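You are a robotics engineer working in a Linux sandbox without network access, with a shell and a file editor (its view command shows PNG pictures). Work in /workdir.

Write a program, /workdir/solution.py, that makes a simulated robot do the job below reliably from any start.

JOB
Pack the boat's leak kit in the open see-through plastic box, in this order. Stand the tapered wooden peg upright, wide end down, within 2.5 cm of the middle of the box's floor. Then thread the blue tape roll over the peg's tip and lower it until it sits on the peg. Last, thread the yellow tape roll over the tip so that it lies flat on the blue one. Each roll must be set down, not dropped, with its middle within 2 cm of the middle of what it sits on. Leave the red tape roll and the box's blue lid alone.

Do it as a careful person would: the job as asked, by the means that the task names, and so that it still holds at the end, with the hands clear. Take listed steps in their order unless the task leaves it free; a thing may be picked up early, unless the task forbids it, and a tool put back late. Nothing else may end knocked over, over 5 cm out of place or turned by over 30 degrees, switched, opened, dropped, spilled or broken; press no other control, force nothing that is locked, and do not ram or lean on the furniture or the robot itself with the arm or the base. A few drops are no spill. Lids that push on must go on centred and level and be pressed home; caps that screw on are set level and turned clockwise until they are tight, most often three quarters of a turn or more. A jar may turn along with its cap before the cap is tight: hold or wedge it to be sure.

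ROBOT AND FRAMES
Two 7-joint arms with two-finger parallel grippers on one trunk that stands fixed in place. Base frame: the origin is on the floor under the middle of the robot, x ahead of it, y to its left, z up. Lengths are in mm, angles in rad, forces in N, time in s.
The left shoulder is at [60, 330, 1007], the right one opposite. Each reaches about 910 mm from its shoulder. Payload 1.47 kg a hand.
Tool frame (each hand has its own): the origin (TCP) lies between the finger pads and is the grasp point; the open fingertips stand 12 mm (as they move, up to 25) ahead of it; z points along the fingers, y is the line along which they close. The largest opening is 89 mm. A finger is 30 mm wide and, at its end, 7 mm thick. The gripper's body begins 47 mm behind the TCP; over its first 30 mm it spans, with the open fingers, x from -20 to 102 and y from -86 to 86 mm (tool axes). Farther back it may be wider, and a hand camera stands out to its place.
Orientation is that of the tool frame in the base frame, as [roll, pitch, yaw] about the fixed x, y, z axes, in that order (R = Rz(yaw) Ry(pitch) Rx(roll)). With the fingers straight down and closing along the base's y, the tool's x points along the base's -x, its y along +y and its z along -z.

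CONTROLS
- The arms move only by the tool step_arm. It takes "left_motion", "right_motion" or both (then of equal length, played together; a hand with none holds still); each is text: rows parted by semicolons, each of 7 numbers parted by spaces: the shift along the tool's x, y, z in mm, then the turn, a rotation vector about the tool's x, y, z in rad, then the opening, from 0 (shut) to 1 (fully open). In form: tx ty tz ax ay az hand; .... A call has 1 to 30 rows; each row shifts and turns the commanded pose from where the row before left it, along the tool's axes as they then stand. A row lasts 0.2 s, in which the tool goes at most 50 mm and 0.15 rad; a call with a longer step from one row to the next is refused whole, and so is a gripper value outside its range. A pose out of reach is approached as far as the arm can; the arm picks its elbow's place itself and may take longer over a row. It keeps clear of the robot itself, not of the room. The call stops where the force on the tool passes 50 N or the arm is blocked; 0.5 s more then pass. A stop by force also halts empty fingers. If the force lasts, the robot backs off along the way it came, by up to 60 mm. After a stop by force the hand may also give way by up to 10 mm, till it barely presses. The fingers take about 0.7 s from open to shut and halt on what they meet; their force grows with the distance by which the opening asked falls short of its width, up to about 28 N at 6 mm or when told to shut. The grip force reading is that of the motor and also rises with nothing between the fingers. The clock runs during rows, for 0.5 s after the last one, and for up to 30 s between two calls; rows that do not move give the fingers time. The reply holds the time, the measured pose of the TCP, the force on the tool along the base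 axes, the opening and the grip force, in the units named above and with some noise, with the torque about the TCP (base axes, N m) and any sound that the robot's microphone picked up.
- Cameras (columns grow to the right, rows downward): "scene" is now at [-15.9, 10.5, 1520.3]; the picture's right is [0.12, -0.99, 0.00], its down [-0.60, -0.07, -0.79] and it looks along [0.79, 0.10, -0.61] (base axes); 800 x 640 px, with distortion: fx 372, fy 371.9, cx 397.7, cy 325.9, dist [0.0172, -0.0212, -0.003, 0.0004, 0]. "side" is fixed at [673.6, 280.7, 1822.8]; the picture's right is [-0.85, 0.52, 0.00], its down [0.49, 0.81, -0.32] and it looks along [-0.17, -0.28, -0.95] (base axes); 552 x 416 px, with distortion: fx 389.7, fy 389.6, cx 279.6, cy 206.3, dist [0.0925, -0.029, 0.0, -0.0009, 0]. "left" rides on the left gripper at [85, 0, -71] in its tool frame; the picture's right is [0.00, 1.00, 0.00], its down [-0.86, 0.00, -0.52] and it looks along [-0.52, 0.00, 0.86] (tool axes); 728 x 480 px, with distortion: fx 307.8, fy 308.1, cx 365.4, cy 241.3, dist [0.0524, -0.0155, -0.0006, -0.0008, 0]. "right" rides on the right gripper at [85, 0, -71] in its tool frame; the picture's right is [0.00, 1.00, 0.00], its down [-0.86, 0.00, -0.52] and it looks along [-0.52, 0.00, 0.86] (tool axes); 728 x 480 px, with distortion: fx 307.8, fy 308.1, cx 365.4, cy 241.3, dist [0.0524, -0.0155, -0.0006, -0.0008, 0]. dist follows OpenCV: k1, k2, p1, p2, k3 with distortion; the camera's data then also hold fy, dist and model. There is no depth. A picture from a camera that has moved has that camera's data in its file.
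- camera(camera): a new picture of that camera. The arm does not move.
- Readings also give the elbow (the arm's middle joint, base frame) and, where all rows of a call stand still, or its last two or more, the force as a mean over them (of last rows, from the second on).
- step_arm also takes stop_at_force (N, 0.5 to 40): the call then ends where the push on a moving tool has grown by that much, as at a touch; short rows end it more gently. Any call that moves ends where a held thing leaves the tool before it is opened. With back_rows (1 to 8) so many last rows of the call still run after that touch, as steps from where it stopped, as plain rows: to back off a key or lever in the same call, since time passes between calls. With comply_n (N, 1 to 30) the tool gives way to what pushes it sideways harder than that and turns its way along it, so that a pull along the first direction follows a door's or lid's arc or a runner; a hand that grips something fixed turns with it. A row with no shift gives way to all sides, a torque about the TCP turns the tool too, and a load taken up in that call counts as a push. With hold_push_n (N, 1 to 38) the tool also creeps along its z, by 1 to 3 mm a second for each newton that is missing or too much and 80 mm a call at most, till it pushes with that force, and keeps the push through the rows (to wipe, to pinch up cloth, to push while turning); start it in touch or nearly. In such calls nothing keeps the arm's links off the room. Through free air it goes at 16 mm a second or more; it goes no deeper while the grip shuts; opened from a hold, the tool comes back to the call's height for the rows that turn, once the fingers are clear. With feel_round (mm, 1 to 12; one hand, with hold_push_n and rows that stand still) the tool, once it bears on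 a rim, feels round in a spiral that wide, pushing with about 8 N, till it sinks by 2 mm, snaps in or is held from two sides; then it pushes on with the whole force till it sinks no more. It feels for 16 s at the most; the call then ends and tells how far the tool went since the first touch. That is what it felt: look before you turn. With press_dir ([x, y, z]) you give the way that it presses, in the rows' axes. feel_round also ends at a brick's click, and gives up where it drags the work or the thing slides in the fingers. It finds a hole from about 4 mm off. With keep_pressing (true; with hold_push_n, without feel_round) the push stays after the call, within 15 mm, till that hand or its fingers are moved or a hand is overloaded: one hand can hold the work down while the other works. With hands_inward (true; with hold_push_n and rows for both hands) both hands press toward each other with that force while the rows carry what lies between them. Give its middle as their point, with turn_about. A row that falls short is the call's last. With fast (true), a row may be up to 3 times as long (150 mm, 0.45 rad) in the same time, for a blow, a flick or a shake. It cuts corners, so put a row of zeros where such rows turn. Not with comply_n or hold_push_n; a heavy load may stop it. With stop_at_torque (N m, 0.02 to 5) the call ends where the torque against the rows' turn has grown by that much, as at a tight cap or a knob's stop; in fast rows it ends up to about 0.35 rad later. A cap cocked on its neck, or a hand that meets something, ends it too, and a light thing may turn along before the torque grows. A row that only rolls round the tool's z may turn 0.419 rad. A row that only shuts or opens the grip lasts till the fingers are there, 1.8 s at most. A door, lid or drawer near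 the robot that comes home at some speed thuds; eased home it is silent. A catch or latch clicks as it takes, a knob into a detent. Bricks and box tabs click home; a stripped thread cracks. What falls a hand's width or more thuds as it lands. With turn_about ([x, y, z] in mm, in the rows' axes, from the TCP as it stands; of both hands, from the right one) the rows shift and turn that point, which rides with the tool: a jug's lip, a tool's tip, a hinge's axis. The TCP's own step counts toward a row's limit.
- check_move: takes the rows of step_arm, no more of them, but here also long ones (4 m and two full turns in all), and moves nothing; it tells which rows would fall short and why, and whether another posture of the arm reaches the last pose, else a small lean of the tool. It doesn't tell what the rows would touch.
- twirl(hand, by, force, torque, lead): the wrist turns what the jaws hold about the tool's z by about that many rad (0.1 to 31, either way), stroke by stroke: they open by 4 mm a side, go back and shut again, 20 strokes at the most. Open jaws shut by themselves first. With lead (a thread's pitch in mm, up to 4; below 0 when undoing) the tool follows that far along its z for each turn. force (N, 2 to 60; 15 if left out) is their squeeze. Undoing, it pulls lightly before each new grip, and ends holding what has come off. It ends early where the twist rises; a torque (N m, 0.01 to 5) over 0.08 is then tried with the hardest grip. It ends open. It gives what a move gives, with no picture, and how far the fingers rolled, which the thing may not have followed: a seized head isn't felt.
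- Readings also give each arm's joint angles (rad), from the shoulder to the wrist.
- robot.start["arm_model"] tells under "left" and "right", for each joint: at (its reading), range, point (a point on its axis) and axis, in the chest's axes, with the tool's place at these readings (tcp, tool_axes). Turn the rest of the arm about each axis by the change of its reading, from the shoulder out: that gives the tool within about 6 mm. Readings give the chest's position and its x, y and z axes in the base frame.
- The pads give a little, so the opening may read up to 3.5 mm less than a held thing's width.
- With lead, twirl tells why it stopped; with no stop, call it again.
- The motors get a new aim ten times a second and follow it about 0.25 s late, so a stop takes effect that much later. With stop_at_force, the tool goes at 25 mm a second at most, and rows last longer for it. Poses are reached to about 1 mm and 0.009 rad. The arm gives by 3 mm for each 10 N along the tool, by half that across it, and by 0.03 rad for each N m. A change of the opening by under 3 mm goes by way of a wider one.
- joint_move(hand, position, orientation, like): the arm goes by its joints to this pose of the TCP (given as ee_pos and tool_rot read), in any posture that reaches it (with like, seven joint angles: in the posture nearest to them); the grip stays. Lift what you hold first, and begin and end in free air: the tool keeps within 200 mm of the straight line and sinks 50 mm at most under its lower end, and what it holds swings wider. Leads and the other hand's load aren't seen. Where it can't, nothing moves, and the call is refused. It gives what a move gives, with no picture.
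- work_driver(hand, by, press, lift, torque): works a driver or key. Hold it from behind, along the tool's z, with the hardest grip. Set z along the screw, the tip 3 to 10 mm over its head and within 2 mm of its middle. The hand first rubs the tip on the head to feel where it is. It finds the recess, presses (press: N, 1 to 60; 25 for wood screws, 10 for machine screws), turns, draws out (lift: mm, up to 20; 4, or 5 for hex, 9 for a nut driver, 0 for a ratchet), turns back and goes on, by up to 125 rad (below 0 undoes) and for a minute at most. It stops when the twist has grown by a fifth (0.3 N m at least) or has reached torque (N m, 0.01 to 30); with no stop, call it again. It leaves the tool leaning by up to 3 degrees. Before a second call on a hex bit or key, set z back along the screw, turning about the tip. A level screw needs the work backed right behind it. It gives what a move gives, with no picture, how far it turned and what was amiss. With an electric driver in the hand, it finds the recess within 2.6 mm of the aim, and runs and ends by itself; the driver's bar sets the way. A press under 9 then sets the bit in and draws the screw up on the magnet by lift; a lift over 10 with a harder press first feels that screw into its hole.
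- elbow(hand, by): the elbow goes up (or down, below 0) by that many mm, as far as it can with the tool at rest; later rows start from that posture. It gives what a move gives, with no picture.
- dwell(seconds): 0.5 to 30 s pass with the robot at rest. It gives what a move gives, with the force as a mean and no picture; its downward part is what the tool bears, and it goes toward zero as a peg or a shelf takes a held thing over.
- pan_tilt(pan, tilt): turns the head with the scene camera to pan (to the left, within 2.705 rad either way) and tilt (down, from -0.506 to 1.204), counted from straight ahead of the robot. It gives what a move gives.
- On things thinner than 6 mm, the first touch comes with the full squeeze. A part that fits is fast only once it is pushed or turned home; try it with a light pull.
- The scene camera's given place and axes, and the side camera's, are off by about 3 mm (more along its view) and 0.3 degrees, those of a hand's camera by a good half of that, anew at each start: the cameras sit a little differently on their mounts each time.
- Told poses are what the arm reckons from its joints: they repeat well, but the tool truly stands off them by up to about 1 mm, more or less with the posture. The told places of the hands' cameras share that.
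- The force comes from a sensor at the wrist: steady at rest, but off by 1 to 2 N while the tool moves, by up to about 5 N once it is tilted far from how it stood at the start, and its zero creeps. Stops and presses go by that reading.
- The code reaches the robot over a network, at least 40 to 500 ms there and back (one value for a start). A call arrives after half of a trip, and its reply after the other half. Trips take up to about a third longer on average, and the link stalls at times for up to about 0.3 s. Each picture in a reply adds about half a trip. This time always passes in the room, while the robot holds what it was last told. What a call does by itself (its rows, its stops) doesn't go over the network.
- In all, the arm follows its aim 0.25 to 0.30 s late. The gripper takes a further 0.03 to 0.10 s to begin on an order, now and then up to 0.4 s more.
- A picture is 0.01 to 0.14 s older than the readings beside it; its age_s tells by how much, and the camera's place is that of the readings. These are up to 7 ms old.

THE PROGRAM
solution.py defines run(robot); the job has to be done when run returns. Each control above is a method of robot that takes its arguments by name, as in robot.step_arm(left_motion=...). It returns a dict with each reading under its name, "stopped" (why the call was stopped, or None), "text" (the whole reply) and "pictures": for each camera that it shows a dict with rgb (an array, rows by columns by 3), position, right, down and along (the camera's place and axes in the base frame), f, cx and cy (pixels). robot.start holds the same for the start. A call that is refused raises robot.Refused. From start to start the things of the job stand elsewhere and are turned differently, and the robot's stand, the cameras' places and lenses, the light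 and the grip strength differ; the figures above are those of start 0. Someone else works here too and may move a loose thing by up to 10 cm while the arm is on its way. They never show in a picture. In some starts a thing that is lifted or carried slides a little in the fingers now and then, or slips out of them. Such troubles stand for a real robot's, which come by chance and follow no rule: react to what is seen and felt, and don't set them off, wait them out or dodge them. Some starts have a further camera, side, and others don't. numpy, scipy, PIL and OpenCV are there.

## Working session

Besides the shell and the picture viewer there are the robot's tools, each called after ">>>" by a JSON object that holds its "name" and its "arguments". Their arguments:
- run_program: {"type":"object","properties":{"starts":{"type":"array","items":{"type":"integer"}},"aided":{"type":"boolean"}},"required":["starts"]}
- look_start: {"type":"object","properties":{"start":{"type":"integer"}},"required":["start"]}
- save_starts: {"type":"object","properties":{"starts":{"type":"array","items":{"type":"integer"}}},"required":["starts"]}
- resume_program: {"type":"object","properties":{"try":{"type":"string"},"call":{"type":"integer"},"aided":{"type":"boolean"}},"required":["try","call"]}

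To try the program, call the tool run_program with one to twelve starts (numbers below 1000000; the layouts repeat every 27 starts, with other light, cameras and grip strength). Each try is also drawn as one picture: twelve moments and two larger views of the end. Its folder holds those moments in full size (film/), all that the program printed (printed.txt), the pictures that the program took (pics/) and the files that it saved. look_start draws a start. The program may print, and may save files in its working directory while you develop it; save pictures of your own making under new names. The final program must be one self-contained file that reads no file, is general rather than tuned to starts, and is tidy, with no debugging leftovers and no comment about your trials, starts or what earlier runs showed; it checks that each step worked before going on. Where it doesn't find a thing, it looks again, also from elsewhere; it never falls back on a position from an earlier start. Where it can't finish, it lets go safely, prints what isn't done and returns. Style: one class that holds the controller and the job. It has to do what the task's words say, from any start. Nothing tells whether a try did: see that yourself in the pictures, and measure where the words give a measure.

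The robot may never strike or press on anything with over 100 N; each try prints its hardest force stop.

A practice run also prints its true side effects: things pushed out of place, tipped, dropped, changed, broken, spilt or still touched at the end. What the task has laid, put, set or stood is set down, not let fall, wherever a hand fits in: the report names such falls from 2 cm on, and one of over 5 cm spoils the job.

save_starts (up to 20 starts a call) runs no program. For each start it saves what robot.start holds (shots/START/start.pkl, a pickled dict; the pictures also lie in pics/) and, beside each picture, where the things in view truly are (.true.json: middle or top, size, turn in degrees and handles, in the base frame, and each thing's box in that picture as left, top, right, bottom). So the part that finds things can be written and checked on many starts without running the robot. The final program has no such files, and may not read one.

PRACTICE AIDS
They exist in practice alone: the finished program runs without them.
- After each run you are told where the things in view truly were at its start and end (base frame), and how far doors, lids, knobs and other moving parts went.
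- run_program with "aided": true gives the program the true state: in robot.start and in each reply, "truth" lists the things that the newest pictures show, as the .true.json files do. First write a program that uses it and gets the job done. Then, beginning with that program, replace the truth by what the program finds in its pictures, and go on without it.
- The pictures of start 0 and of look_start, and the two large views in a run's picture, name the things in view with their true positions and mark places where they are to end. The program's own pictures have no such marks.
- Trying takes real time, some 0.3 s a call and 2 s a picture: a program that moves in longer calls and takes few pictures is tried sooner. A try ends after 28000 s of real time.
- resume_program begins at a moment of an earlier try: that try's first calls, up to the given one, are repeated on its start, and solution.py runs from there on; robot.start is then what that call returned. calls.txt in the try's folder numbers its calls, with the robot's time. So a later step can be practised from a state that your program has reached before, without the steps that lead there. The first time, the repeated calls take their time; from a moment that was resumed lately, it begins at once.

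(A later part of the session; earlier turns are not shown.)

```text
truly, parts that move: upper basket key slides from 0 (shut) to 3 (open) mm: -0 at the start, -0 to -0 on the way, -0 at the end; lower basket key slides from 0 (shut) to 3 (open) mm: -0 at the start, -0 to -0 on the way, -0 at the end; air fryer heat dial turns from 0 (shut) to 210 (open) degrees: 140 at the start, 140 to 140 on the way, 140 at the end; microwave door turns from 0 (shut) to 100 (open) degrees: 0 at the start, 0 to 0 on the way, 0 at the end; mug cupboard door turns from 0 (shut) to 100 (open) degrees: 0 at the start, 0 to 0 on the way, 0 at the end; upper air fryer drawer slides from 0 (shut) to 220 (open) mm: 0 at the start, 0 to 0 on the way, 0 at the end; lower air fryer drawer slides from 0 (shut) to 220 (open) mm: 0 at the start, 0 to 0 on the way, 0 at the end; dry goods drawer slides from 0 (shut) to 450 (open) mm: 0 at the start, 0 to 0 on the way, 0 at the end
Traceback (most recent call last):
  File "solution.py", line 1220, in run
    try: p.run()
         ~~~~~^^
  File "solution.py", line 1156, in run
    self.take_step(in_doubt=failures > 0)
    ~~~~~~~~~~~~~~^^^^^^^^^^^^^^^^^^^^^^^
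  File "solution.py", line 1129, in take_step
    plan = self.reach_for(name)
  File "solution.py", line 962, in reach_for
    if name not in self.notice(self.look(hand)):
                   ~~~~~~~~~~~^^^^^^^^^^^^^^^^^
  File "solution.py", line 616, in notice
    found = self.detect(view, name)
  File "solution.py", line 1212, in g
    t = time.process_time(); r = f(s, *a, **k)
                                 ~^^^^^^^^^^^^
  File "solution.py", line 608, in detect
    fits += [fit(view, self.goal(name), trust=0.02)] * (rate(view, self.goal(name)).match > 0.5)
            ~~~~~~~~~~~~~~~~~~~~~~~~~~~~~~~~~~~~~~~~~^~~~~~~~~~~~~~~~~~~~~~~~~~~~~~~~~~~~~~~~~~~
TypeError: can't multiply sequence by non-int of type 'numpy.bool'
Traceback (most recent call last):
  File "solution.py", line 1220, in run
    try: p.run()
         ~~~~~^^
  File "solution.py", line 1156, in run
    self.take_step(in_doubt=failures > 0)
    ~~~~~~~~~~~~~~^^^^^^^^^^^^^^^^^^^^^^^
  File "solution.py", line 1129, in take_step
    plan = self.reach_for(name)
  File "solution.py", line 962, in reach_for
    if name not in self.notice(self.look(hand)):
                   ~~~~~~~~~~~^^^^^^^^^^^^^^^^^
  File "solution.py", line 616, in notice
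    found = self.detect(view, name)
  File "solution.py", line 1212, in g
    t = time.process_time(); r = f(s, *a, **k)
                                 ~^^^^^^^^^^^^
  File "solution.py", line 608, in detect
    fits += [fit(view, self.goal(name), trust=0.02)] * (rate(view, self.goal(name)).match > 0.5)
            ~~~~~~~~~~~~~~~~~~~~~~~~~~~~~~~~~~~~~~~~~^~~~~~~~~~~~~~~~~~~~~~~~~~~~~~~~~~~~~~~~~~~
TypeError: can't multiply sequence by non-int of type 'numpy.bool'

start 16: the program ran to its end; ended at 71 s after 30 calls; force stops 0; side effects: none; picture: runs/010_start16/film.png
truly, at the start (base frame, mm): softwood bung middle [606.0, 84.0, 947.0], turned 3.0 degrees; blue box top [645.0, -140.0, 914.0], turned -90.0 degrees; insulating tape roll middle [727.0, 262.0, 919.0], turned 112.0 degrees; insulating tape roll middle [597.0, 247.0, 919.0], turned -153.0 degrees; food box middle [645.0, -140.0, 944.0], turned -90.0 degrees; upper basket key middle [736.0, -65.0, 1180.0], slid to -0.0 (shut 0.0, open 3.0); insulating tape roll middle [630.0, 350.0, 919.0], turned -90.0 degrees; lower basket key middle [736.0, -65.0, 1070.0], slid to -0.0 (shut 0.0, open 3.0); air fryer heat dial middle [724.0, -65.0, 985.0], turned to 140.0 degrees (shut 0.0, open 210.0); upper air fryer drawer middle [810.0, 72.0, 1179.0], slid to 0.0 (shut 0.0, open 220.0)
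truly, at the end (base frame, mm): softwood bung middle [647.0, -139.0, 951.0], turned -36.0 degrees; blue box top [645.0, -140.0, 914.0], turned -90.0 degrees; insulating tape roll middle [727.0, 262.0, 919.0], turned 112.0 degrees; insulating tape roll middle [597.0, 247.0, 919.0], turned -153.0 degrees; insulating tape roll middle [630.0, 350.0, 919.0], turned -90.0 degrees; lower air fryer drawer middle [810.0, 72.0, 995.0], slid to 0.0 (shut 0.0, open 220.0); lid middle [700.0, 530.0, 915.0], turned -90.0 degrees; upper air fryer drawer middle [810.0, 72.0, 1179.0], slid to 0.0 (shut 0.0, open 220.0); air fryer heat dial middle [724.0, -65.0, 985.0], turned to 140.0 degrees (shut 0.0, open 210.0); lower basket key middle [736.0, -65.0, 1070.0], slid to -0.0 (shut 0.0, open 3.0); food box middle [645.0, -140.0, 944.0], turned -90.0 degrees; upper basket key middle [736.0, -65.0, 1180.0], slid to -0.0 (shut 0.0, open 3.0); air fryer middle [917.0, 40.0, 1102.0], turned -90.0 degrees; dry goods drawer middle [769.0, 273.0, 598.0], slid to 0.0 (shut 0.0, open 450.0); microwave door middle [658.0, -494.0, 1222.0], turned to 0.0 degrees (shut 0.0, open 100.0)
truly, parts that move: upper basket key slides from 0 (shut) to 3 (open) mm: -0 at the start, -0 to -0 on the way, -0 at the end; lower basket key slides from 0 (shut) to 3 (open) mm: -0 at the start, -0 to -0 on the way, -0 at the end; air fryer heat dial turns from 0 (shut) to 210 (open) degrees: 140 at the start, 140 to 140 on the way, 140 at the end; upper air fryer drawer slides from 0 (shut) to 220 (open) mm: 0 at the start, 0 to 0 on the way, 0 at the end; microwave door turns from 0 (shut) to 100 (open) degrees: 0 at the start, 0 to 0 on the way, 0 at the end; lower air fryer drawer slides from 0 (shut) to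 220 (open) mm: 0 at the start, 0 to 0 on the way, 0 at the end; dry goods drawer slides from 0 (shut) to 450 (open) mm: 0 at the start, 0 to 0 on the way, 0 at the end
Traceback (most recent call last):
  File "solution.py", line 1220, in run
    try: p.run()
         ~~~~~^^
  File "solution.py", line 1156, in run
    self.take_step(in_doubt=failures > 0)
    ~~~~~~~~~~~~~~^^^^^^^^^^^^^^^^^^^^^^^
  File "solution.py", line 1129, in take_step
    plan = self.reach_for(name)
  File "solution.py", line 962, in reach_for
    if name not in self.notice(self.look(hand)):
                   ~~~~~~~~~~~^^^^^^^^^^^^^^^^^
  File "solution.py", line 616, in notice
    found = self.detect(view, name)
  File "solution.py", line 1212, in g
    t = time.process_time(); r = f(s, *a, **k)
                                 ~^^^^^^^^^^^^
  File "solution.py", line 608, in detect
    fits += [fit(view, self.goal(name), trust=0.02)] * (rate(view, self.goal(name)).match > 0.5)
            ~~~~~~~~~~~~~~~~~~~~~~~~~~~~~~~~~~~~~~~~~^~~~~~~~~~~~~~~~~~~~~~~~~~~~~~~~~~~~~~~~~~~
TypeError: can't multiply sequence by non-int of type 'numpy.bool'
Traceback (most recent call last):
  File "solution.py", line 1220, in run
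    try: p.run()
         ~~~~~^^
  File "solution.py", line 1156, in run
    self.take_step(in_doubt=failures > 0)
    ~~~~~~~~~~~~~~^^^^^^^^^^^^^^^^^^^^^^^
  File "solution.py", line 1129, in take_step
    plan = self.reach_for(name)
  File "solution.py", line 962, in reach_for
    if name not in self.notice(self.look(hand)):
                   ~~~~~~~~~~~^^^^^^^^^^^^^^^^^
  File "solution.py", line 616, in notice
    found = self.detect(view, name)
  File "solution.py", line 1212, in g
    t = time.process_time(); r = f(s, *a, **k)
                                 ~^^^^^^^^^^^^
  File "solution.py", line 608, in detect
    fits += [fit(view, self.goal(name), trust=0.02)] * (rate(view, self.goal(name)).match > 0.5)
            ~~~~~~~~~~~~~~~~~~~~~~~~~~~~~~~~~~~~~~~~~^~~~~~~~~~~~~~~~~~~~~~~~~~~~~~~~~~~~~~~~~~~
TypeError: can't multiply sequence by non-int of type 'numpy.bool'

start 17: the program ran to its end; ended at 70 s after 30 calls; force stops 0; side effects: none; picture: runs/010_start17/film.png
truly, at the start (base frame, mm): softwood bung middle [713.0, -2.0, 947.0], turned -20.0 degrees; blue box top [695.0, -240.0, 914.0], turned -90.0 degrees; insulating tape roll middle [711.0, -69.0, 919.0], turned -84.0 degrees; insulating tape roll middle [867.0, 229.0, 919.0], turned 166.0 degrees; upper basket key middle [786.0, -165.0, 1180.0], slid to -0.0 (shut 0.0, open 3.0); lower basket key middle [786.0, -165.0, 1070.0], slid to -0.0 (shut 0.0, open 3.0); food box middle [695.0, -240.0, 944.0], turned -90.0 degrees; insulating tape roll middle [680.0, 250.0, 919.0], turned -90.0 degrees
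truly, at the end (base frame, mm): softwood bung middle [697.0, -239.0, 951.0], turned 10.0 degrees; blue box top [695.0, -240.0, 914.0], turned -90.0 degrees; insulating tape roll middle [711.0, -69.0, 919.0], turned -84.0 degrees; insulating tape roll middle [867.0, 229.0, 919.0], turned 166.0 degrees; air fryer heat dial middle [774.0, -165.0, 985.0], turned to 140.0 degrees (shut 0.0, open 210.0); lower basket key middle [786.0, -165.0, 1070.0], slid to -0.0 (shut 0.0, open 3.0); food box middle [695.0, -240.0, 944.0], turned -90.0 degrees; lower air fryer drawer middle [860.0, -28.0, 995.0], slid to 0.0 (shut 0.0, open 220.0); upper basket key middle [786.0, -165.0, 1180.0], slid to -0.0 (shut 0.0, open 3.0); upper air fryer drawer middle [860.0, -28.0, 1179.0], slid to 0.0 (shut 0.0, open 220.0); air fryer middle [967.0, -60.0, 1102.0], turned -90.0 degrees; insulating tape roll middle [680.0, 250.0, 919.0], turned -90.0 degrees; bowl middle [720.0, -235.0, 703.0], turned -108.0 degrees; bowl middle [720.0, -235.0, 681.0], turned -94.0 degrees; bowl middle [720.0, -235.0, 659.0], turned -72.0 degrees; potato middle [913.0, -110.0, 1327.0], turned -60.0 degrees
truly, parts that move: upper basket key slides from 0 (shut) to 3 (open) mm: -0 at the start, -0 to -0 on the way, -0 at the end; lower basket key slides from 0 (shut) to 3 (open) mm: -0 at the start, -0 to -0 on the way, -0 at the end; microwave door turns from 0 (shut) to 100 (open) degrees: 0 at the start, 0 to 0 on the way, 0 at the end; air fryer heat dial turns from 0 (shut) to 210 (open) degrees: 140 at the start, 140 to 140 on the way, 140 at the end; upper air fryer drawer slides from 0 (shut) to 220 (open) mm: 0 at the start, 0 to 0 on the way, 0 at the end; lower air fryer drawer slides from 0 (shut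) to 220 (open) mm: 0 at the start, 0 to 0 on the way, 0 at the end; mug cupboard door turns from 0 (shut) to 100 (open) degrees: 0 at the start, 0 to 0 on the way, 0 at the end
Traceback (most recent call last):
  File "solution.py", line 1220, in run
    try: p.run()
         ~~~~~^^
  File "solution.py", line 1156, in run
    self.take_step(in_doubt=failures > 0)
    ~~~~~~~~~~~~~~^^^^^^^^^^^^^^^^^^^^^^^
  File "solution.py", line 1129, in take_step
    plan = self.reach_for(name)
  File "solution.py", line 962, in reach_for
    if name not in self.notice(self.look(hand)):
                   ~~~~~~~~~~~^^^^^^^^^^^^^^^^^
  File "solution.py", line 616, in notice
    found = self.detect(view, name)
  File "solution.py", line 1212, in g
    t = time.process_time(); r = f(s, *a, **k)
                                 ~^^^^^^^^^^^^
  File "solution.py", line 608, in detect
    fits += [fit(view, self.goal(name), trust=0.02)] * (rate(view, self.goal(name)).match > 0.5)
            ~~~~~~~~~~~~~~~~~~~~~~~~~~~~~~~~~~~~~~~~~^~~~~~~~~~~~~~~~~~~~~~~~~~~~~~~~~~~~~~~~~~~
TypeError: can't multiply sequence by non-int of type 'numpy.bool'
Traceback (most recent call last):
  File "solution.py", line 1220, in run
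    try: p.run()
         ~~~~~^^
  File "solution.py", line 1156, in run
    self.take_step(in_doubt=failures > 0)
    ~~~~~~~~~~~~~~^^^^^^^^^^^^^^^^^^^^^^^
  File "solution.py", line 1129, in take_step
    plan = self.reach_for(name)
  File "solution.py", line 962, in reach_for
    if name not in self.notice(self.look(hand)):
                   ~~~~~~~~~~~^^^^^^^^^^^^^^^^^
  File "solution.py", line 616, in notice
    found = self.detect(view, name)
  File "solution.py", line 1212, in g
    t = time.process_time(); r = f(s, *a, **k)
                                 ~^^^^^^^^^^^^
  File "solution.py", line 608, in detect
    fits += [fit(view, self.goal(name), trust=0.02)] * (rate(view, self.goal(name)).match > 0.5)
            ~~~~~~~~~~~~~~~~~~~~~~~~~~~~~~~~~~~~~~~~~^~~~~~~~~~~~~~~~~~~~~~~~~~~~~~~~~~~~~~~~~~~
TypeError: can't multiply sequence by non-int of type 'numpy.bool'

start 19: the program ran to its end; ended at 65 s after 29 calls; force stops 0; side effects: none; picture: runs/010_start19/film.png
truly, at the start (base frame, mm): softwood bung middle [707.0, 90.0, 947.0], turned -30.0 degrees; blue box top [692.0, -101.0, 914.0], turned -76.0 degrees; insulating tape roll middle [648.0, 162.0, 919.0], turned 169.0 degrees; insulating tape roll middle [687.0, 273.0, 919.0], turned -174.0 degrees; upper basket key middle [786.0, -65.0, 1180.0], slid to -0.0 (shut 0.0, open 3.0); food box middle [692.0, -101.0, 944.0], turned -76.0 degrees; lower basket key middle [786.0, -65.0, 1070.0], slid to -0.0 (shut 0.0, open 3.0)
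truly, at the end (base frame, mm): softwood bung middle [693.0, -101.0, 951.0], turned 0.0 degrees; blue box top [692.0, -101.0, 914.0], turned -76.0 degrees; insulating tape roll middle [648.0, 162.0, 919.0], turned 169.0 degrees; insulating tape roll middle [687.0, 273.0, 919.0], turned -174.0 degrees; insulating tape roll middle [680.0, 350.0, 919.0], turned -90.0 degrees; food box middle [692.0, -101.0, 944.0], turned -76.0 degrees; air fryer heat dial middle [774.0, -65.0, 985.0], turned to 140.0 degrees (shut 0.0, open 210.0); lower air fryer drawer middle [860.0, 72.0, 995.0], slid to 0.0 (shut 0.0, open 220.0); lower basket key middle [786.0, -65.0, 1070.0], slid to -0.0 (shut 0.0, open 3.0); upper air fryer drawer middle [860.0, 72.0, 1179.0], slid to 0.0 (shut 0.0, open 220.0); upper basket key middle [786.0, -65.0, 1180.0], slid to -0.0 (shut 0.0, open 3.0); bowl middle [720.0, -135.0, 703.0], turned -108.0 degrees; air fryer middle [967.0, 40.0, 1102.0], turned -90.0 degrees; bowl middle [720.0, -135.0, 681.0], turned -94.0 degrees; lid middle [750.0, 530.0, 915.0], turned -90.0 degrees; bowl middle [720.0, -135.0, 659.0], turned -72.0 degrees
truly, parts that move: upper basket key slides from 0 (shut) to 3 (open) mm: -0 at the start, -0 to -0 on the way, -0 at the end; lower basket key slides from 0 (shut) to 3 (open) mm: -0 at the start, -0 to -0 on the way, -0 at the end; microwave door turns from 0 (shut) to 100 (open) degrees: 0 at the start, 0 to 0 on the way, 0 at the end; air fryer heat dial turns from 0 (shut) to 210 (open) degrees: 140 at the start, 140 to 140 on the way, 140 at the end; upper air fryer drawer slides from 0 (shut) to 220 (open) mm: 0 at the start, 0 to 0 on the way, 0 at the end; lower air fryer drawer slides from 0 (shut) to 220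 (open) mm: 0 at the start, 0 to 0 on the way, 0 at the end
Traceback (most recent call last):
  File "solution.py", line 1220, in run
    try: p.run()
         ~~~~~^^
  File "solution.py", line 1156, in run
    self.take_step(in_doubt=failures > 0)
    ~~~~~~~~~~~~~~^^^^^^^^^^^^^^^^^^^^^^^
  File "solution.py", line 1129, in take_step
    plan = self.reach_for(name)
  File "solution.py", line 962, in reach_for
    if name not in self.notice(self.look(hand)):
                   ~~~~~~~~~~~^^^^^^^^^^^^^^^^^
  File "solution.py", line 616, in notice
    found = self.detect(view, name)
  File "solution.py", line 1212, in g
    t = time.process_time(); r = f(s, *a, **k)
                                 ~^^^^^^^^^^^^
  File "solution.py", line 608, in detect
    fits += [fit(view, self.goal(name), trust=0.02)] * (rate(view, self.goal(name)).match > 0.5)
            ~~~~~~~~~~~~~~~~~~~~~~~~~~~~~~~~~~~~~~~~~^~~~~~~~~~~~~~~~~~~~~~~~~~~~~~~~~~~~~~~~~~~
TypeError: can't multiply sequence by non-int of type 'numpy.bool'
Traceback (most recent call last):
  File "solution.py", line 1220, in run
    try: p.run()
         ~~~~~^^
  File "solution.py", line 1156, in run
    self.take_step(in_doubt=failures > 0)
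    ~~~~~~~~~~~~~~^^^^^^^^^^^^^^^^^^^^^^^
  File "solution.py", line 1129, in take_step
    plan = self.reach_for(name)
  File "solution.py", line 962, in reach_for
    if name not in self.notice(self.look(hand)):
                   ~~~~~~~~~~~^^^^^^^^^^^^^^^^^
  File "solution.py", line 616, in notice
    found = self.detect(view, name)
  File "solution.py", line 1212, in g
    t = time.process_time(); r = f(s, *a, **k)
                                 ~^^^^^^^^^^^^
  File "solution.py", line 608, in detect
    fits += [fit(view, self.goal(name), trust=0.02)] * (rate(view, self.goal(name)).match > 0.5)
            ~~~~~~~~~~~~~~~~~~~~~~~~~~~~~~~~~~~~~~~~~^~~~~~~~~~~~~~~~~~~~~~~~~~~~~~~~~~~~~~~~~~~
TypeError: can't multiply sequence by non-int of type 'numpy.bool'

start 20: the program ran to its end; ended at 76 s after 28 calls; force stops 0; side effects: none; picture: runs/010_start20/film.png
truly, at the start (base frame, mm): softwood bung middle [637.0, 89.0, 947.0], turned -122.0 degrees; blue box top [595.0, -240.0, 914.0], turned -90.0 degrees; insulating tape roll middle [548.0, 116.0, 919.0], turned -39.0 degrees; insulating tape roll middle [731.0, 135.0, 919.0], turned 24.0 degrees; food box middle [595.0, -240.0, 944.0], turned -90.0 degrees; air fryer heat dial middle [674.0, -165.0, 985.0], turned to 140.0 degrees (shut 0.0, open 210.0); insulating tape roll middle [580.0, 250.0, 919.0], turned -90.0 degrees; upper air fryer drawer middle [760.0, -28.0, 1179.0], slid to 0.0 (shut 0.0, open 220.0); lower air fryer drawer middle [760.0, -28.0, 995.0], slid to 0.0 (shut 0.0, open 220.0)
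truly, at the end (base frame, mm): softwood bung middle [592.0, -239.0, 951.0], turned -132.0 degrees; blue box top [595.0, -240.0, 914.0], turned -90.0 degrees; insulating tape roll middle [548.0, 116.0, 919.0], turned -39.0 degrees; insulating tape roll middle [731.0, 135.0, 919.0], turned 24.0 degrees; insulating tape roll middle [580.0, 250.0, 919.0], turned -90.0 degrees; lower air fryer drawer middle [760.0, -28.0, 995.0], slid to 0.0 (shut 0.0, open 220.0); air fryer heat dial middle [674.0, -165.0, 985.0], turned to 140.0 degrees (shut 0.0, open 210.0); lower basket key middle [686.0, -165.0, 1070.0], slid to -0.0 (shut 0.0, open 3.0); upper air fryer drawer middle [760.0, -28.0, 1179.0], slid to 0.0 (shut 0.0, open 220.0); food box middle [595.0, -240.0, 944.0], turned -90.0 degrees; upper basket key middle [686.0, -165.0, 1180.0], slid to -0.0 (shut 0.0, open 3.0); lid middle [650.0, 430.0, 915.0], turned -90.0 degrees; air fryer middle [867.0, -60.0, 1102.0], turned -90.0 degrees; bowl middle [620.0, -235.0, 703.0], turned -108.0 degrees; bowl middle [620.0, -235.0, 681.0], turned -94.0 degrees
truly, parts that move: air fryer heat dial turns from 0 (shut) to 210 (open) degrees: 140 at the start, 140 to 140 on the way, 140 at the end; upper air fryer drawer slides from 0 (shut) to 220 (open) mm: 0 at the start, 0 to 0 on the way, 0 at the end; lower air fryer drawer slides from 0 (shut) to 220 (open) mm: 0 at the start, 0 to 0 on the way, 0 at the end; microwave door turns from 0 (shut) to 100 (open) degrees: 0 at the start, 0 to 0 on the way, 0 at the end; upper basket key slides from 0 (shut) to 3 (open) mm: -0 at the start, -0 to -0 on the way, -0 at the end; lower basket key slides from 0 (shut) to 3 (open) mm: -0 at the start, -0 to -0 on the way, -0 at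 the end; dry goods drawer slides from 0 (shut) to 450 (open) mm: 0 at the start, 0 to 0 on the way, 0 at the end
Traceback (most recent call last):
  File "solution.py", line 1220, in run
    try: p.run()
         ~~~~~^^
  File "solution.py", line 1156, in run
    self.take_step(in_doubt=failures > 0)
    ~~~~~~~~~~~~~~^^^^^^^^^^^^^^^^^^^^^^^
  File "solution.py", line 1129, in take_step
    plan = self.reach_for(name)
  File "solution.py", line 962, in reach_for
    if name not in self.notice(self.look(hand)):
                   ~~~~~~~~~~~^^^^^^^^^^^^^^^^^
  File "solution.py", line 616, in notice
    found = self.detect(view, name)
  File "solution.py", line 1212, in g
    t = time.process_time(); r = f(s, *a, **k)
                                 ~^^^^^^^^^^^^
  File "solution.py", line 608, in detect
    fits += [fit(view, self.goal(name), trust=0.02)] * (rate(view, self.goal(name)).match > 0.5)
            ~~~~~~~~~~~~~~~~~~~~~~~~~~~~~~~~~~~~~~~~~^~~~~~~~~~~~~~~~~~~~~~~~~~~~~~~~~~~~~~~~~~~
TypeError: can't multiply sequence by non-int of type 'numpy.bool'
Traceback (most recent call last):
  File "solution.py", line 1220, in run
    try: p.run()
         ~~~~~^^
  File "solution.py", line 1156, in run
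    self.take_step(in_doubt=failures > 0)
    ~~~~~~~~~~~~~~^^^^^^^^^^^^^^^^^^^^^^^
  File "solution.py", line 1129, in take_step
    plan = self.reach_for(name)
  File "solution.py", line 962, in reach_for
    if name not in self.notice(self.look(hand)):
                   ~~~~~~~~~~~^^^^^^^^^^^^^^^^^
  File "solution.py", line 616, in notice
    found = self.detect(view, name)
  File "solution.py", line 1212, in g
    t = time.process_time(); r = f(s, *a, **k)
                                 ~^^^^^^^^^^^^
  File "solution.py", line 608, in detect
    fits += [fit(view, self.goal(name), trust=0.02)] * (rate(view, self.goal(name)).match > 0.5)
            ~~~~~~~~~~~~~~~~~~~~~~~~~~~~~~~~~~~~~~~~~^~~~~~~~~~~~~~~~~~~~~~~~~~~~~~~~~~~~~~~~~~~
TypeError: can't multiply sequence by non-int of type 'numpy.bool'

start 22: the program ran to its end; ended at 65 s after 28 calls; force stops 0; side effects: none; picture: runs/010_start22/film.png
truly, at the start (base frame, mm): softwood bung middle [577.0, -37.0, 947.0], turned 18.0 degrees; blue box top [595.0, -190.0, 914.0], turned -90.0 degrees; insulating tape roll middle [600.0, 105.0, 919.0], turned 41.0 degrees; insulating tape roll middle [654.0, 299.0, 919.0], turned -3.0 degrees; upper basket key middle [686.0, -115.0, 1180.0], slid to -0.0 (shut 0.0, open 3.0); lower basket key middle [686.0, -115.0, 1070.0], slid to -0.0 (shut 0.0, open 3.0); food box middle [595.0, -190.0, 944.0], turned -90.0 degrees; insulating tape roll middle [580.0, 300.0, 919.0], turned -90.0 degrees; air fryer heat dial middle [674.0, -115.0, 985.0], turned to 140.0 degrees (shut 0.0, open 210.0); upper air fryer drawer middle [760.0, 22.0, 1179.0], slid to 0.0 (shut 0.0, open 220.0); lower air fryer drawer middle [760.0, 22.0, 995.0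], slid to 0.0 (shut 0.0, open 220.0)
truly, at the end (base frame, mm): softwood bung middle [596.0, -189.0, 951.0], turned 39.0 degrees; blue box top [595.0, -190.0, 914.0], turned -90.0 degrees; insulating tape roll middle [600.0, 105.0, 919.0], turned 41.0 degrees; insulating tape roll middle [654.0, 299.0, 919.0], turned -3.0 degrees; insulating tape roll middle [580.0, 300.0, 919.0], turned -90.0 degrees; lower air fryer drawer middle [760.0, 22.0, 995.0], slid to 0.0 (shut 0.0, open 220.0); air fryer heat dial middle [674.0, -115.0, 985.0], turned to 140.0 degrees (shut 0.0, open 210.0); lower basket key middle [686.0, -115.0, 1070.0], slid to -0.0 (shut 0.0, open 3.0); upper air fryer drawer middle [760.0, 22.0, 1179.0], slid to 0.0 (shut 0.0, open 220.0); food box middle [595.0, -190.0, 944.0], turned -90.0 degrees; upper basket key middle [686.0, -115.0, 1180.0], slid to -0.0 (shut 0.0, open 3.0); lid middle [650.0, 480.0, 915.0], turned -90.0 degrees; air fryer middle [867.0, -10.0, 1102.0], turned -90.0 degrees; bowl middle [620.0, -185.0, 703.0], turned -108.0 degrees; bowl middle [620.0, -185.0, 681.0], turned -94.0 degrees; bowl middle [620.0, -185.0, 659.0], turned -72.0 degrees
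truly, parts that move: upper basket key slides from 0 (shut) to 3 (open) mm: -0 at the start, -0 to -0 on the way, -0 at the end; lower basket key slides from 0 (shut) to 3 (open) mm: -0 at the start, -0 to -0 on the way, -0 at the end; air fryer heat dial turns from 0 (shut) to 210 (open) degrees: 140 at the start, 140 to 140 on the way, 140 at the end; upper air fryer drawer slides from 0 (shut) to 220 (open) mm: 0 at the start, 0 to 0 on the way, 0 at the end; lower air fryer drawer slides from 0 (shut) to 220 (open) mm: 0 at the start, 0 to 0 on the way, 0 at the end; microwave door turns from 0 (shut) to 100 (open) degrees: 0 at the start, 0 to 0 on the way, 0 at the end
Traceback (most recent call last):
  File "solution.py", line 1220, in run
    try: p.run()
         ~~~~~^^
  File "solution.py", line 1156, in run
    self.take_step(in_doubt=failures > 0)
    ~~~~~~~~~~~~~~^^^^^^^^^^^^^^^^^^^^^^^
  File "solution.py", line 1129, in take_step
    plan = self.reach_for(name)
  File "solution.py", line 962, in reach_for
    if name not in self.notice(self.look(hand)):
                   ~~~~~~~~~~~^^^^^^^^^^^^^^^^^
  File "solution.py", line 616, in notice
    found = self.detect(view, name)
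  File "solution.py", line 1212, in g
    t = time.process_time(); r = f(s, *a, **k)
                                 ~^^^^^^^^^^^^
  File "solution.py", line 608, in detect
    fits += [fit(view, self.goal(name), trust=0.02)] * (rate(view, self.goal(name)).match > 0.5)
            ~~~~~~~~~~~~~~~~~~~~~~~~~~~~~~~~~~~~~~~~~^~~~~~~~~~~~~~~~~~~~~~~~~~~~~~~~~~~~~~~~~~~
TypeError: can't multiply sequence by non-int of type 'numpy.bool'
Traceback (most recent call last):
  File "solution.py", line 1220, in run
    try: p.run()
         ~~~~~^^
  File "solution.py", line 1156, in run
    self.take_step(in_doubt=failures > 0)
    ~~~~~~~~~~~~~~^^^^^^^^^^^^^^^^^^^^^^^
  File "solution.py", line 1129, in take_step
    plan = self.reach_for(name)
  File "solution.py", line 962, in reach_for
    if name not in self.notice(self.look(hand)):
                   ~~~~~~~~~~~^^^^^^^^^^^^^^^^^
  File "solution.py", line 616, in notice
    found = self.detect(view, name)
  File "solution.py", line 1212, in g
    t = time.process_time(); r = f(s, *a, **k)
                                 ~^^^^^^^^^^^^
  File "solution.py", line 608, in detect
    fits += [fit(view, self.goal(name), trust=0.02)] * (rate(view, self.goal(name)).match > 0.5)
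            ~~~~~~~~~~~~~~~~~~~~~~~~~~~~~~~~~~~~~~~~~^~~~~~~~~~~~~~~~~~~~~~~~~~~~~~~~~~~~~~~~~~~
TypeError: can't multiply sequence by non-int of type 'numpy.bool'

start 23: the program ran to its end; ended at 73 s after 29 calls; force stops 0; side effects: none; picture: runs/010_start23/film.png
truly, at the start (base frame, mm): softwood bung middle [604.0, 83.0, 947.0], turned -47.0 degrees; blue box top [640.0, -152.0, 914.0], turned 80.0 degrees; insulating tape roll middle [791.0, 238.0, 919.0], turned 113.0 degrees; insulating tape roll middle [649.0, 222.0, 919.0], turned 43.0 degrees; food box middle [640.0, -152.0, 944.0], turned 80.0 degrees; upper basket key middle [736.0, -115.0, 1180.0], slid to -0.0 (shut 0.0, open 3.0); lower basket key middle [736.0, -115.0, 1070.0], slid to -0.0 (shut 0.0, open 3.0); air fryer heat dial middle [724.0, -115.0, 985.0], turned to 140.0 degrees (shut 0.0, open 210.0); insulating tape roll middle [630.0, 300.0, 919.0], turned -90.0 degrees; upper air fryer drawer middle [810.0, 22.0, 1179.0], slid to 0.0 (shut 0.0, open 220.0)
truly, at the end (base frame, mm): softwood bung middle [641.0, -152.0, 951.0], turned -97.0 degrees; blue box top [640.0, -152.0, 914.0], turned 80.0 degrees; insulating tape roll middle [791.0, 238.0, 919.0], turned 113.0 degrees; insulating tape roll middle [649.0, 222.0, 919.0], turned 43.0 degrees; insulating tape roll middle [630.0, 300.0, 919.0], turned -90.0 degrees; lower air fryer drawer middle [810.0, 22.0, 995.0], slid to 0.0 (shut 0.0, open 220.0); lid middle [700.0, 480.0, 915.0], turned -90.0 degrees; upper air fryer drawer middle [810.0, 22.0, 1179.0], slid to 0.0 (shut 0.0, open 220.0); food box middle [640.0, -152.0, 944.0], turned 80.0 degrees; air fryer heat dial middle [724.0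, -115.0, 985.0], turned to 140.0 degrees (shut 0.0, open 210.0); lower basket key middle [736.0, -115.0, 1070.0], slid to -0.0 (shut 0.0, open 3.0); air fryer middle [917.0, -10.0, 1102.0], turned -90.0 degrees; dry goods drawer middle [769.0, 223.0, 598.0], slid to 0.0 (shut 0.0, open 450.0); upper basket key middle [736.0, -115.0, 1180.0], slid to -0.0 (shut 0.0, open 3.0); microwave door middle [658.0, -544.0, 1222.0], turned to 0.0 degrees (shut 0.0, open 100.0); air fryer cord middle [1130.0, 144.0, 924.0]
truly, parts that move: upper basket key slides from 0 (shut) to 3 (open) mm: -0 at the start, -0 to -0 on the way, -0 at the end; lower basket key slides from 0 (shut) to 3 (open) mm: -0 at the start, -0 to -0 on the way, -0 at the end; air fryer heat dial turns from 0 (shut) to 210 (open) degrees: 140 at the start, 140 to 140 on the way, 140 at the end; upper air fryer drawer slides from 0 (shut) to 220 (open) mm: 0 at the start, 0 to 0 on the way, 0 at the end; microwave door turns from 0 (shut) to 100 (open) degrees: 0 at the start, 0 to 0 on the way, 0 at the end; lower air fryer drawer slides from 0 (shut) to 220 (open) mm: 0 at the start, 0 to 0 on the way, 0 at the end; dry goods drawer slides from 0 (shut) to 450 (open) mm: 0 at the start, 0 to 0 on the way, 0 at the end
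Traceback (most recent call last):
  File "solution.py", line 1220, in run
    try: p.run()
         ~~~~~^^
  File "solution.py", line 1156, in run
    self.take_step(in_doubt=failures > 0)
    ~~~~~~~~~~~~~~^^^^^^^^^^^^^^^^^^^^^^^
  File "solution.py", line 1129, in take_step
    plan = self.reach_for(name)
  File "solution.py", line 962, in reach_for
    if name not in self.notice(self.look(hand)):
                   ~~~~~~~~~~~^^^^^^^^^^^^^^^^^
  File "solution.py", line 616, in notice
    found = self.detect(view, name)
  File "solution.py", line 1212, in g
    t = time.process_time(); r = f(s, *a, **k)
                                 ~^^^^^^^^^^^^
  File "solution.py", line 608, in detect
    fits += [fit(view, self.goal(name), trust=0.02)] * (rate(view, self.goal(name)).match > 0.5)
            ~~~~~~~~~~~~~~~~~~~~~~~~~~~~~~~~~~~~~~~~~^~~~~~~~~~~~~~~~~~~~~~~~~~~~~~~~~~~~~~~~~~~
TypeError: can't multiply sequence by non-int of type 'numpy.bool'
Traceback (most recent call last):
  File "solution.py", line 1220, in run
    try: p.run()
         ~~~~~^^
  File "solution.py", line 1156, in run
    self.take_step(in_doubt=failures > 0)
    ~~~~~~~~~~~~~~^^^^^^^^^^^^^^^^^^^^^^^
  File "solution.py", line 1129, in take_step
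    plan = self.reach_for(name)
  File "solution.py", line 962, in reach_for
    if name not in self.notice(self.look(hand)):
                   ~~~~~~~~~~~^^^^^^^^^^^^^^^^^
  File "solution.py", line 616, in notice
    found = self.detect(view, name)
  File "solution.py", line 1212, in g
    t = time.process_time(); r = f(s, *a, **k)
                                 ~^^^^^^^^^^^^
  File "solution.py", line 608, in detect
    fits += [fit(view, self.goal(name), trust=0.02)] * (rate(view, self.goal(name)).match > 0.5)
            ~~~~~~~~~~~~~~~~~~~~~~~~~~~~~~~~~~~~~~~~~^~~~~~~~~~~~~~~~~~~~~~~~~~~~~~~~~~~~~~~~~~~
TypeError: can't multiply sequence by non-int of type 'numpy.bool'

start 24: the program ran to its end; ended at 68 s after 28 calls; force stops 0; side effects: none; picture: runs/010_start24/film.png
truly, at the start (base frame, mm): softwood bung middle [534.0, 73.0, 947.0], turned -12.0 degrees; blue box top [584.0, -172.0, 914.0], turned -97.0 degrees; insulating tape roll middle [610.0, 79.0, 919.0], turned 128.0 degrees; insulating tape roll middle [802.0, 278.0, 919.0], turned 157.0 degrees; upper basket key middle [686.0, -165.0, 1180.0], slid to -0.0 (shut 0.0, open 3.0); lower basket key middle [686.0, -165.0, 1070.0], slid to -0.0 (shut 0.0, open 3.0); food box middle [584.0, -172.0, 944.0], turned -97.0 degrees; insulating tape roll middle [580.0, 250.0, 919.0], turned -90.0 degrees; air fryer heat dial middle [674.0, -165.0, 985.0], turned to 140.0 degrees (shut 0.0, open 210.0); upper air fryer drawer middle [760.0, -28.0, 1179.0], slid to 0.0 (shut 0.0, open 220.0); potato middle [813.0, -110.0, 1327.0], turned -60.0 degrees
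truly, at the end (base frame, mm): softwood bung middle [584.0, -171.0, 951.0], turned -62.0 degrees; blue box top [584.0, -172.0, 914.0], turned -97.0 degrees; insulating tape roll middle [610.0, 79.0, 919.0], turned 128.0 degrees; insulating tape roll middle [802.0, 278.0, 919.0], turned 157.0 degrees; insulating tape roll middle [580.0, 250.0, 919.0], turned -90.0 degrees; lower air fryer drawer middle [760.0, -28.0, 995.0], slid to 0.0 (shut 0.0, open 220.0); food box middle [584.0, -172.0, 944.0], turned -97.0 degrees; air fryer heat dial middle [674.0, -165.0, 985.0], turned to 140.0 degrees (shut 0.0, open 210.0); lower basket key middle [686.0, -165.0, 1070.0], slid to -0.0 (shut 0.0, open 3.0); upper air fryer drawer middle [760.0, -28.0, 1179.0], slid to 0.0 (shut 0.0, open 220.0); upper basket key middle [686.0, -165.0, 1180.0], slid to -0.0 (shut 0.0, open 3.0); air fryer middle [867.0, -60.0, 1102.0], turned -90.0 degrees; lid middle [650.0, 430.0, 915.0], turned -90.0 degrees; bowl middle [620.0, -235.0, 703.0], turned -108.0 degrees; bowl middle [620.0, -235.0, 681.0], turned -94.0 degrees; dry goods drawer middle [719.0, 173.0, 598.0], slid to 0.0 (shut 0.0, open 450.0)
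truly, parts that move: upper basket key slides from 0 (shut) to 3 (open) mm: -0 at the start, -0 to -0 on the way, -0 at the end; lower basket key slides from 0 (shut) to 3 (open) mm: -0 at the start, -0 to -0 on the way, -0 at the end; air fryer heat dial turns from 0 (shut) to 210 (open) degrees: 140 at the start, 140 to 140 on the way, 140 at the end; upper air fryer drawer slides from 0 (shut) to 220 (open) mm: 0 at the start, 0 to 0 on the way, 0 at the end; microwave door turns from 0 (shut) to 100 (open) degrees: 0 at the start, 0 to 0 on the way, 0 at the end; lower air fryer drawer slides from 0 (shut) to 220 (open) mm: 0 at the start, 0 to 0 on the way, 0 at the end; dry goods drawer slides from 0 (shut) to 450 (open) mm: 0 at the start, 0 to 0 on the way, 0 at the end
Traceback (most recent call last):
  File "solution.py", line 1220, in run
    try: p.run()
         ~~~~~^^
  File "solution.py", line 1156, in run
    self.take_step(in_doubt=failures > 0)
    ~~~~~~~~~~~~~~^^^^^^^^^^^^^^^^^^^^^^^
  File "solution.py", line 1129, in take_step
    plan = self.reach_for(name)
  File "solution.py", line 962, in reach_for
    if name not in self.notice(self.look(hand)):
                   ~~~~~~~~~~~^^^^^^^^^^^^^^^^^
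  File "solution.py", line 616, in notice
    found = self.detect(view, name)
  File "solution.py", line 1212, in g
    t = time.process_time(); r = f(s, *a, **k)
                                 ~^^^^^^^^^^^^
  File "solution.py", line 608, in detect
    fits += [fit(view, self.goal(name), trust=0.02)] * (rate(view, self.goal(name)).match > 0.5)
            ~~~~~~~~~~~~~~~~~~~~~~~~~~~~~~~~~~~~~~~~~^~~~~~~~~~~~~~~~~~~~~~~~~~~~~~~~~~~~~~~~~~~
TypeError: can't multiply sequence by non-int of type 'numpy.bool'
Traceback (most recent call last):
  File "solution.py", line 1220, in run
    try: p.run()
         ~~~~~^^
  File "solution.py", line 1156, in run
    self.take_step(in_doubt=failures > 0)
    ~~~~~~~~~~~~~~^^^^^^^^^^^^^^^^^^^^^^^
  File "solution.py", line 1129, in take_step
    plan = self.reach_for(name)
  File "solution.py", line 962, in reach_for
    if name not in self.notice(self.look(hand)):
                   ~~~~~~~~~~~^^^^^^^^^^^^^^^^^
  File "solution.py", line 616, in notice
    found = self.detect(view, name)
  File "solution.py", line 1212, in g
    t = time.process_time(); r = f(s, *a, **k)
                                 ~^^^^^^^^^^^^
  File "solution.py", line 608, in detect
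    fits += [fit(view, self.goal(name), trust=0.02)] * (rate(view, self.goal(name)).match > 0.5)
            ~~~~~~~~~~~~~~~~~~~~~~~~~~~~~~~~~~~~~~~~~^~~~~~~~~~~~~~~~~~~~~~~~~~~~~~~~~~~~~~~~~~~
TypeError: can't multiply sequence by non-int of type 'numpy.bool'

start 25: the program ran to its end; ended at 94 s after 34 calls; force stops 0; side effects: none; picture: runs/010_start25/film.png
truly, at the start (base frame, mm): softwood bung middle [559.0, 139.0, 947.0], turned 92.0 degrees; blue box top [564.0, -216.0, 914.0], turned 92.0 degrees; insulating tape roll middle [552.0, 55.0, 919.0], turned 102.0 degrees; insulating tape roll middle [733.0, 166.0, 919.0], turned 101.0 degrees; upper basket key middle [686.0, -165.0, 1180.0], slid to -0.0 (shut 0.0, open 3.0); food box middle [564.0, -216.0, 944.0], turned 92.0 degrees; lower basket key middle [686.0, -165.0, 1070.0], slid to -0.0 (shut 0.0, open 3.0); insulating tape roll middle [580.0, 250.0, 919.0], turned -90.0 degrees; air fryer heat dial middle [674.0, -165.0, 985.0], turned to 140.0 degrees (shut 0.0, open 210.0); upper air fryer drawer middle [760.0, -28.0, 1179.0], slid to 0.0 (shut 0.0, open 220.0); lower air fryer drawer middle [760.0, -28.0, 995.0], slid to 0.0 (shut 0.0, open 220.0)
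truly, at the end (base frame, mm): softwood bung middle [569.0, -220.0, 951.0], turned 112.0 degrees; blue box top [564.0, -216.0, 914.0], turned 92.0 degrees; insulating tape roll middle [552.0, 55.0, 919.0], turned 102.0 degrees; insulating tape roll middle [733.0, 166.0, 919.0], turned 101.0 degrees; insulating tape roll middle [580.0, 250.0, 919.0], turned -90.0 degrees; lower air fryer drawer middle [760.0, -28.0, 995.0], slid to 0.0 (shut 0.0, open 220.0); air fryer heat dial middle [674.0, -165.0, 985.0], turned to 140.0 degrees (shut 0.0, open 210.0); microwave door middle [608.0, -594.0, 1222.0], turned to 0.0 degrees (shut 0.0, open 100.0); food box middle [564.0, -216.0, 944.0], turned 92.0 degrees; lower basket key middle [686.0, -165.0, 1070.0], slid to -0.0 (shut 0.0, open 3.0); upper air fryer drawer middle [760.0, -28.0, 1179.0], slid to 0.0 (shut 0.0, open 220.0); upper basket key middle [686.0, -165.0, 1180.0], slid to -0.0 (shut 0.0, open 3.0); lid middle [650.0, 430.0, 915.0], turned -90.0 degrees; mug cupboard door middle [544.0, -650.0, 874.0], turned to 0.0 degrees (shut 0.0, open 100.0); air fryer middle [867.0, -60.0, 1102.0], turned -90.0 degrees; microwave stop button middle [592.0, -817.0, 1120.0], slid to -0.0 (shut 0.0, open 2.0)
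truly, parts that move: upper basket key slides from 0 (shut) to 3 (open) mm: -0 at the start, -0 to -0 on the way, -0 at the end; lower basket key slides from 0 (shut) to 3 (open) mm: -0 at the start, -0 to -0 on the way, -0 at the end; air fryer heat dial turns from 0 (shut) to 210 (open) degrees: 140 at the start, 140 to 140 on the way, 140 at the end; upper air fryer drawer slides from 0 (shut) to 220 (open) mm: 0 at the start, 0 to 0 on the way, 0 at the end; lower air fryer drawer slides from 0 (shut) to 220 (open) mm: 0 at the start, 0 to 0 on the way, 0 at the end; microwave door turns from 0 (shut) to 100 (open) degrees: 0 at the start, 0 to 0 on the way, 0 at the end; mug cupboard door turns from 0 (shut) to 100 (open) degrees: 0 at the start, 0 to 0 on the way, 0 at the end; microwave stop button slides from 0 (shut) to 2 (open) mm: -0 at the start, -0 to -0 on the way, -0 at the end
Trying again: no hand has room to take the peg to the box
Traceback (most recent call last):
  File "solution.py", line 1220, in run
    try: p.run()
         ~~~~~^^
  File "solution.py", line 1156, in run
    self.take_step(in_doubt=failures > 0)
    ~~~~~~~~~~~~~~^^^^^^^^^^^^^^^^^^^^^^^
  File "solution.py", line 1129, in take_step
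    plan = self.reach_for(name)
  File "solution.py", line 962, in reach_for
    if name not in self.notice(self.look(hand)):
                   ~~~~~~~~~~~^^^^^^^^^^^^^^^^^
  File "solution.py", line 616, in notice
    found = self.detect(view, name)
  File "solution.py", line 1212, in g
    t = time.process_time(); r = f(s, *a, **k)
                                 ~^^^^^^^^^^^^
  File "solution.py", line 608, in detect
    fits += [fit(view, self.goal(name), trust=0.02)] * (rate(view, self.goal(name)).match > 0.5)
            ~~~~~~~~~~~~~~~~~~~~~~~~~~~~~~~~~~~~~~~~~^~~~~~~~~~~~~~~~~~~~~~~~~~~~~~~~~~~~~~~~~~~
TypeError: can't multiply sequence by non-int of type 'numpy.bool'
Traceback (most recent call last):
  File "solution.py", line 1220, in run
    try: p.run()
         ~~~~~^^
  File "solution.py", line 1156, in run
    self.take_step(in_doubt=failures > 0)
    ~~~~~~~~~~~~~~^^^^^^^^^^^^^^^^^^^^^^^
  File "solution.py", line 1129, in take_step
    plan = self.reach_for(name)
  File "solution.py", line 962, in reach_for
    if name not in self.notice(self.look(hand)):
                   ~~~~~~~~~~~^^^^^^^^^^^^^^^^^
  File "solution.py", line 616, in notice
    found = self.detect(view, name)
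  File "solution.py", line 1212, in g
    t = time.process_time(); r = f(s, *a, **k)
                                 ~^^^^^^^^^^^^
  File "solution.py", line 608, in detect
    fits += [fit(view, self.goal(name), trust=0.02)] * (rate(view, self.goal(name)).match > 0.5)
            ~~~~~~~~~~~~~~~~~~~~~~~~~~~~~~~~~~~~~~~~~^~~~~~~~~~~~~~~~~~~~~~~~~~~~~~~~~~~~~~~~~~~
TypeError: can't multiply sequence by non-int of type 'numpy.bool'

start 26: the program ran to its end; ended at 73 s after 28 calls; force stops 0; side effects: none; picture: runs/010_start26/film.png
truly, at the start (base frame, mm): softwood bung middle [688.0, -107.0, 947.0], turned -168.0 degrees; blue box top [695.0, -240.0, 914.0], turned -90.0 degrees; insulating tape roll middle [656.0, 36.0, 919.0], turned 82.0 degrees; insulating tape roll middle [842.0, 216.0, 919.0], turned -104.0 degrees; insulating tape roll middle [680.0, 250.0, 919.0], turned -90.0 degrees
truly, at the end (base frame, mm): softwood bung middle [698.0, -242.0, 951.0], turned 93.0 degrees; blue box top [695.0, -240.0, 914.0], turned -90.0 degrees; insulating tape roll middle [656.0, 36.0, 919.0], turned 82.0 degrees; insulating tape roll middle [842.0, 216.0, 919.0], turned -104.0 degrees; air fryer heat dial middle [774.0, -165.0, 985.0], turned to 140.0 degrees (shut 0.0, open 210.0); lower air fryer drawer middle [860.0, -28.0, 995.0], slid to 0.0 (shut 0.0, open 220.0); insulating tape roll middle [680.0, 250.0, 919.0], turned -90.0 degrees; lower basket key middle [786.0, -165.0, 1070.0], slid to -0.0 (shut 0.0, open 3.0); food box middle [695.0, -240.0, 944.0], turned -90.0 degrees; upper basket key middle [786.0, -165.0, 1180.0], slid to -0.0 (shut 0.0, open 3.0); upper air fryer drawer middle [860.0, -28.0, 1179.0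], slid to 0.0 (shut 0.0, open 220.0); bowl middle [720.0, -235.0, 703.0], turned -108.0 degrees; air fryer middle [967.0, -60.0, 1102.0], turned -90.0 degrees; bowl middle [720.0, -235.0, 681.0], turned -94.0 degrees; bowl middle [720.0, -235.0, 659.0], turned -72.0 degrees; lid middle [750.0, 430.0, 915.0], turned -90.0 degrees
truly, parts that move: microwave door turns from 0 (shut) to 100 (open) degrees: 0 at the start, 0 to 0 on the way, 0 at the end; upper basket key slides from 0 (shut) to 3 (open) mm: -0 at the start, -0 to -0 on the way, -0 at the end; lower basket key slides from 0 (shut) to 3 (open) mm: -0 at the start, -0 to -0 on the way, -0 at the end; air fryer heat dial turns from 0 (shut) to 210 (open) degrees: 140 at the start, 140 to 140 on the way, 140 at the end; upper air fryer drawer slides from 0 (shut) to 220 (open) mm: 0 at the start, 0 to 0 on the way, 0 at the end; lower air fryer drawer slides from 0 (shut) to 220 (open) mm: 0 at the start, 0 to 0 on the way, 0 at the end; mug cupboard door turns from 0 (shut) to 100 (open) degrees: 0 at the start, 0 to 0 on the way, 0 at the end
Traceback (most recent call last):
  File "solution.py", line 1220, in run
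    try: p.run()
         ~~~~~^^
  File "solution.py", line 1156, in run
    self.take_step(in_doubt=failures > 0)
    ~~~~~~~~~~~~~~^^^^^^^^^^^^^^^^^^^^^^^
  File "solution.py", line 1129, in take_step
    plan = self.reach_for(name)
  File "solution.py", line 962, in reach_for
    if name not in self.notice(self.look(hand)):
                   ~~~~~~~~~~~^^^^^^^^^^^^^^^^^
  File "solution.py", line 616, in notice
    found = self.detect(view, name)
  File "solution.py", line 1212, in g
    t = time.process_time(); r = f(s, *a, **k)
                                 ~^^^^^^^^^^^^
  File "solution.py", line 608, in detect
    fits += [fit(view, self.goal(name), trust=0.02)] * (rate(view, self.goal(name)).match > 0.5)
            ~~~~~~~~~~~~~~~~~~~~~~~~~~~~~~~~~~~~~~~~~^~~~~~~~~~~~~~~~~~~~~~~~~~~~~~~~~~~~~~~~~~~
TypeError: can't multiply sequence by non-int of type 'numpy.bool'
Traceback (most recent call last):
  File "solution.py", line 1220, in run
    try: p.run()
         ~~~~~^^
  File "solution.py", line 1156, in run
    self.take_step(in_doubt=failures > 0)
    ~~~~~~~~~~~~~~^^^^^^^^^^^^^^^^^^^^^^^
  File "solution.py", line 1129, in take_step
    plan = self.reach_for(name)
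  File "solution.py", line 962, in reach_for
    if name not in self.notice(self.look(hand)):
                   ~~~~~~~~~~~^^^^^^^^^^^^^^^^^
  File "solution.py", line 616, in notice
    found = self.detect(view, name)
  File "solution.py", line 1212, in g
    t = time.process_time(); r = f(s, *a, **k)
                                 ~^^^^^^^^^^^^
  File "solution.py", line 608, in detect
    fits += [fit(view, self.goal(name), trust=0.02)] * (rate(view, self.goal(name)).match > 0.5)
            ~~~~~~~~~~~~~~~~~~~~~~~~~~~~~~~~~~~~~~~~~^~~~~~~~~~~~~~~~~~~~~~~~~~~~~~~~~~~~~~~~~~~
TypeError: can't multiply sequence by non-int of type 'numpy.bool'
```

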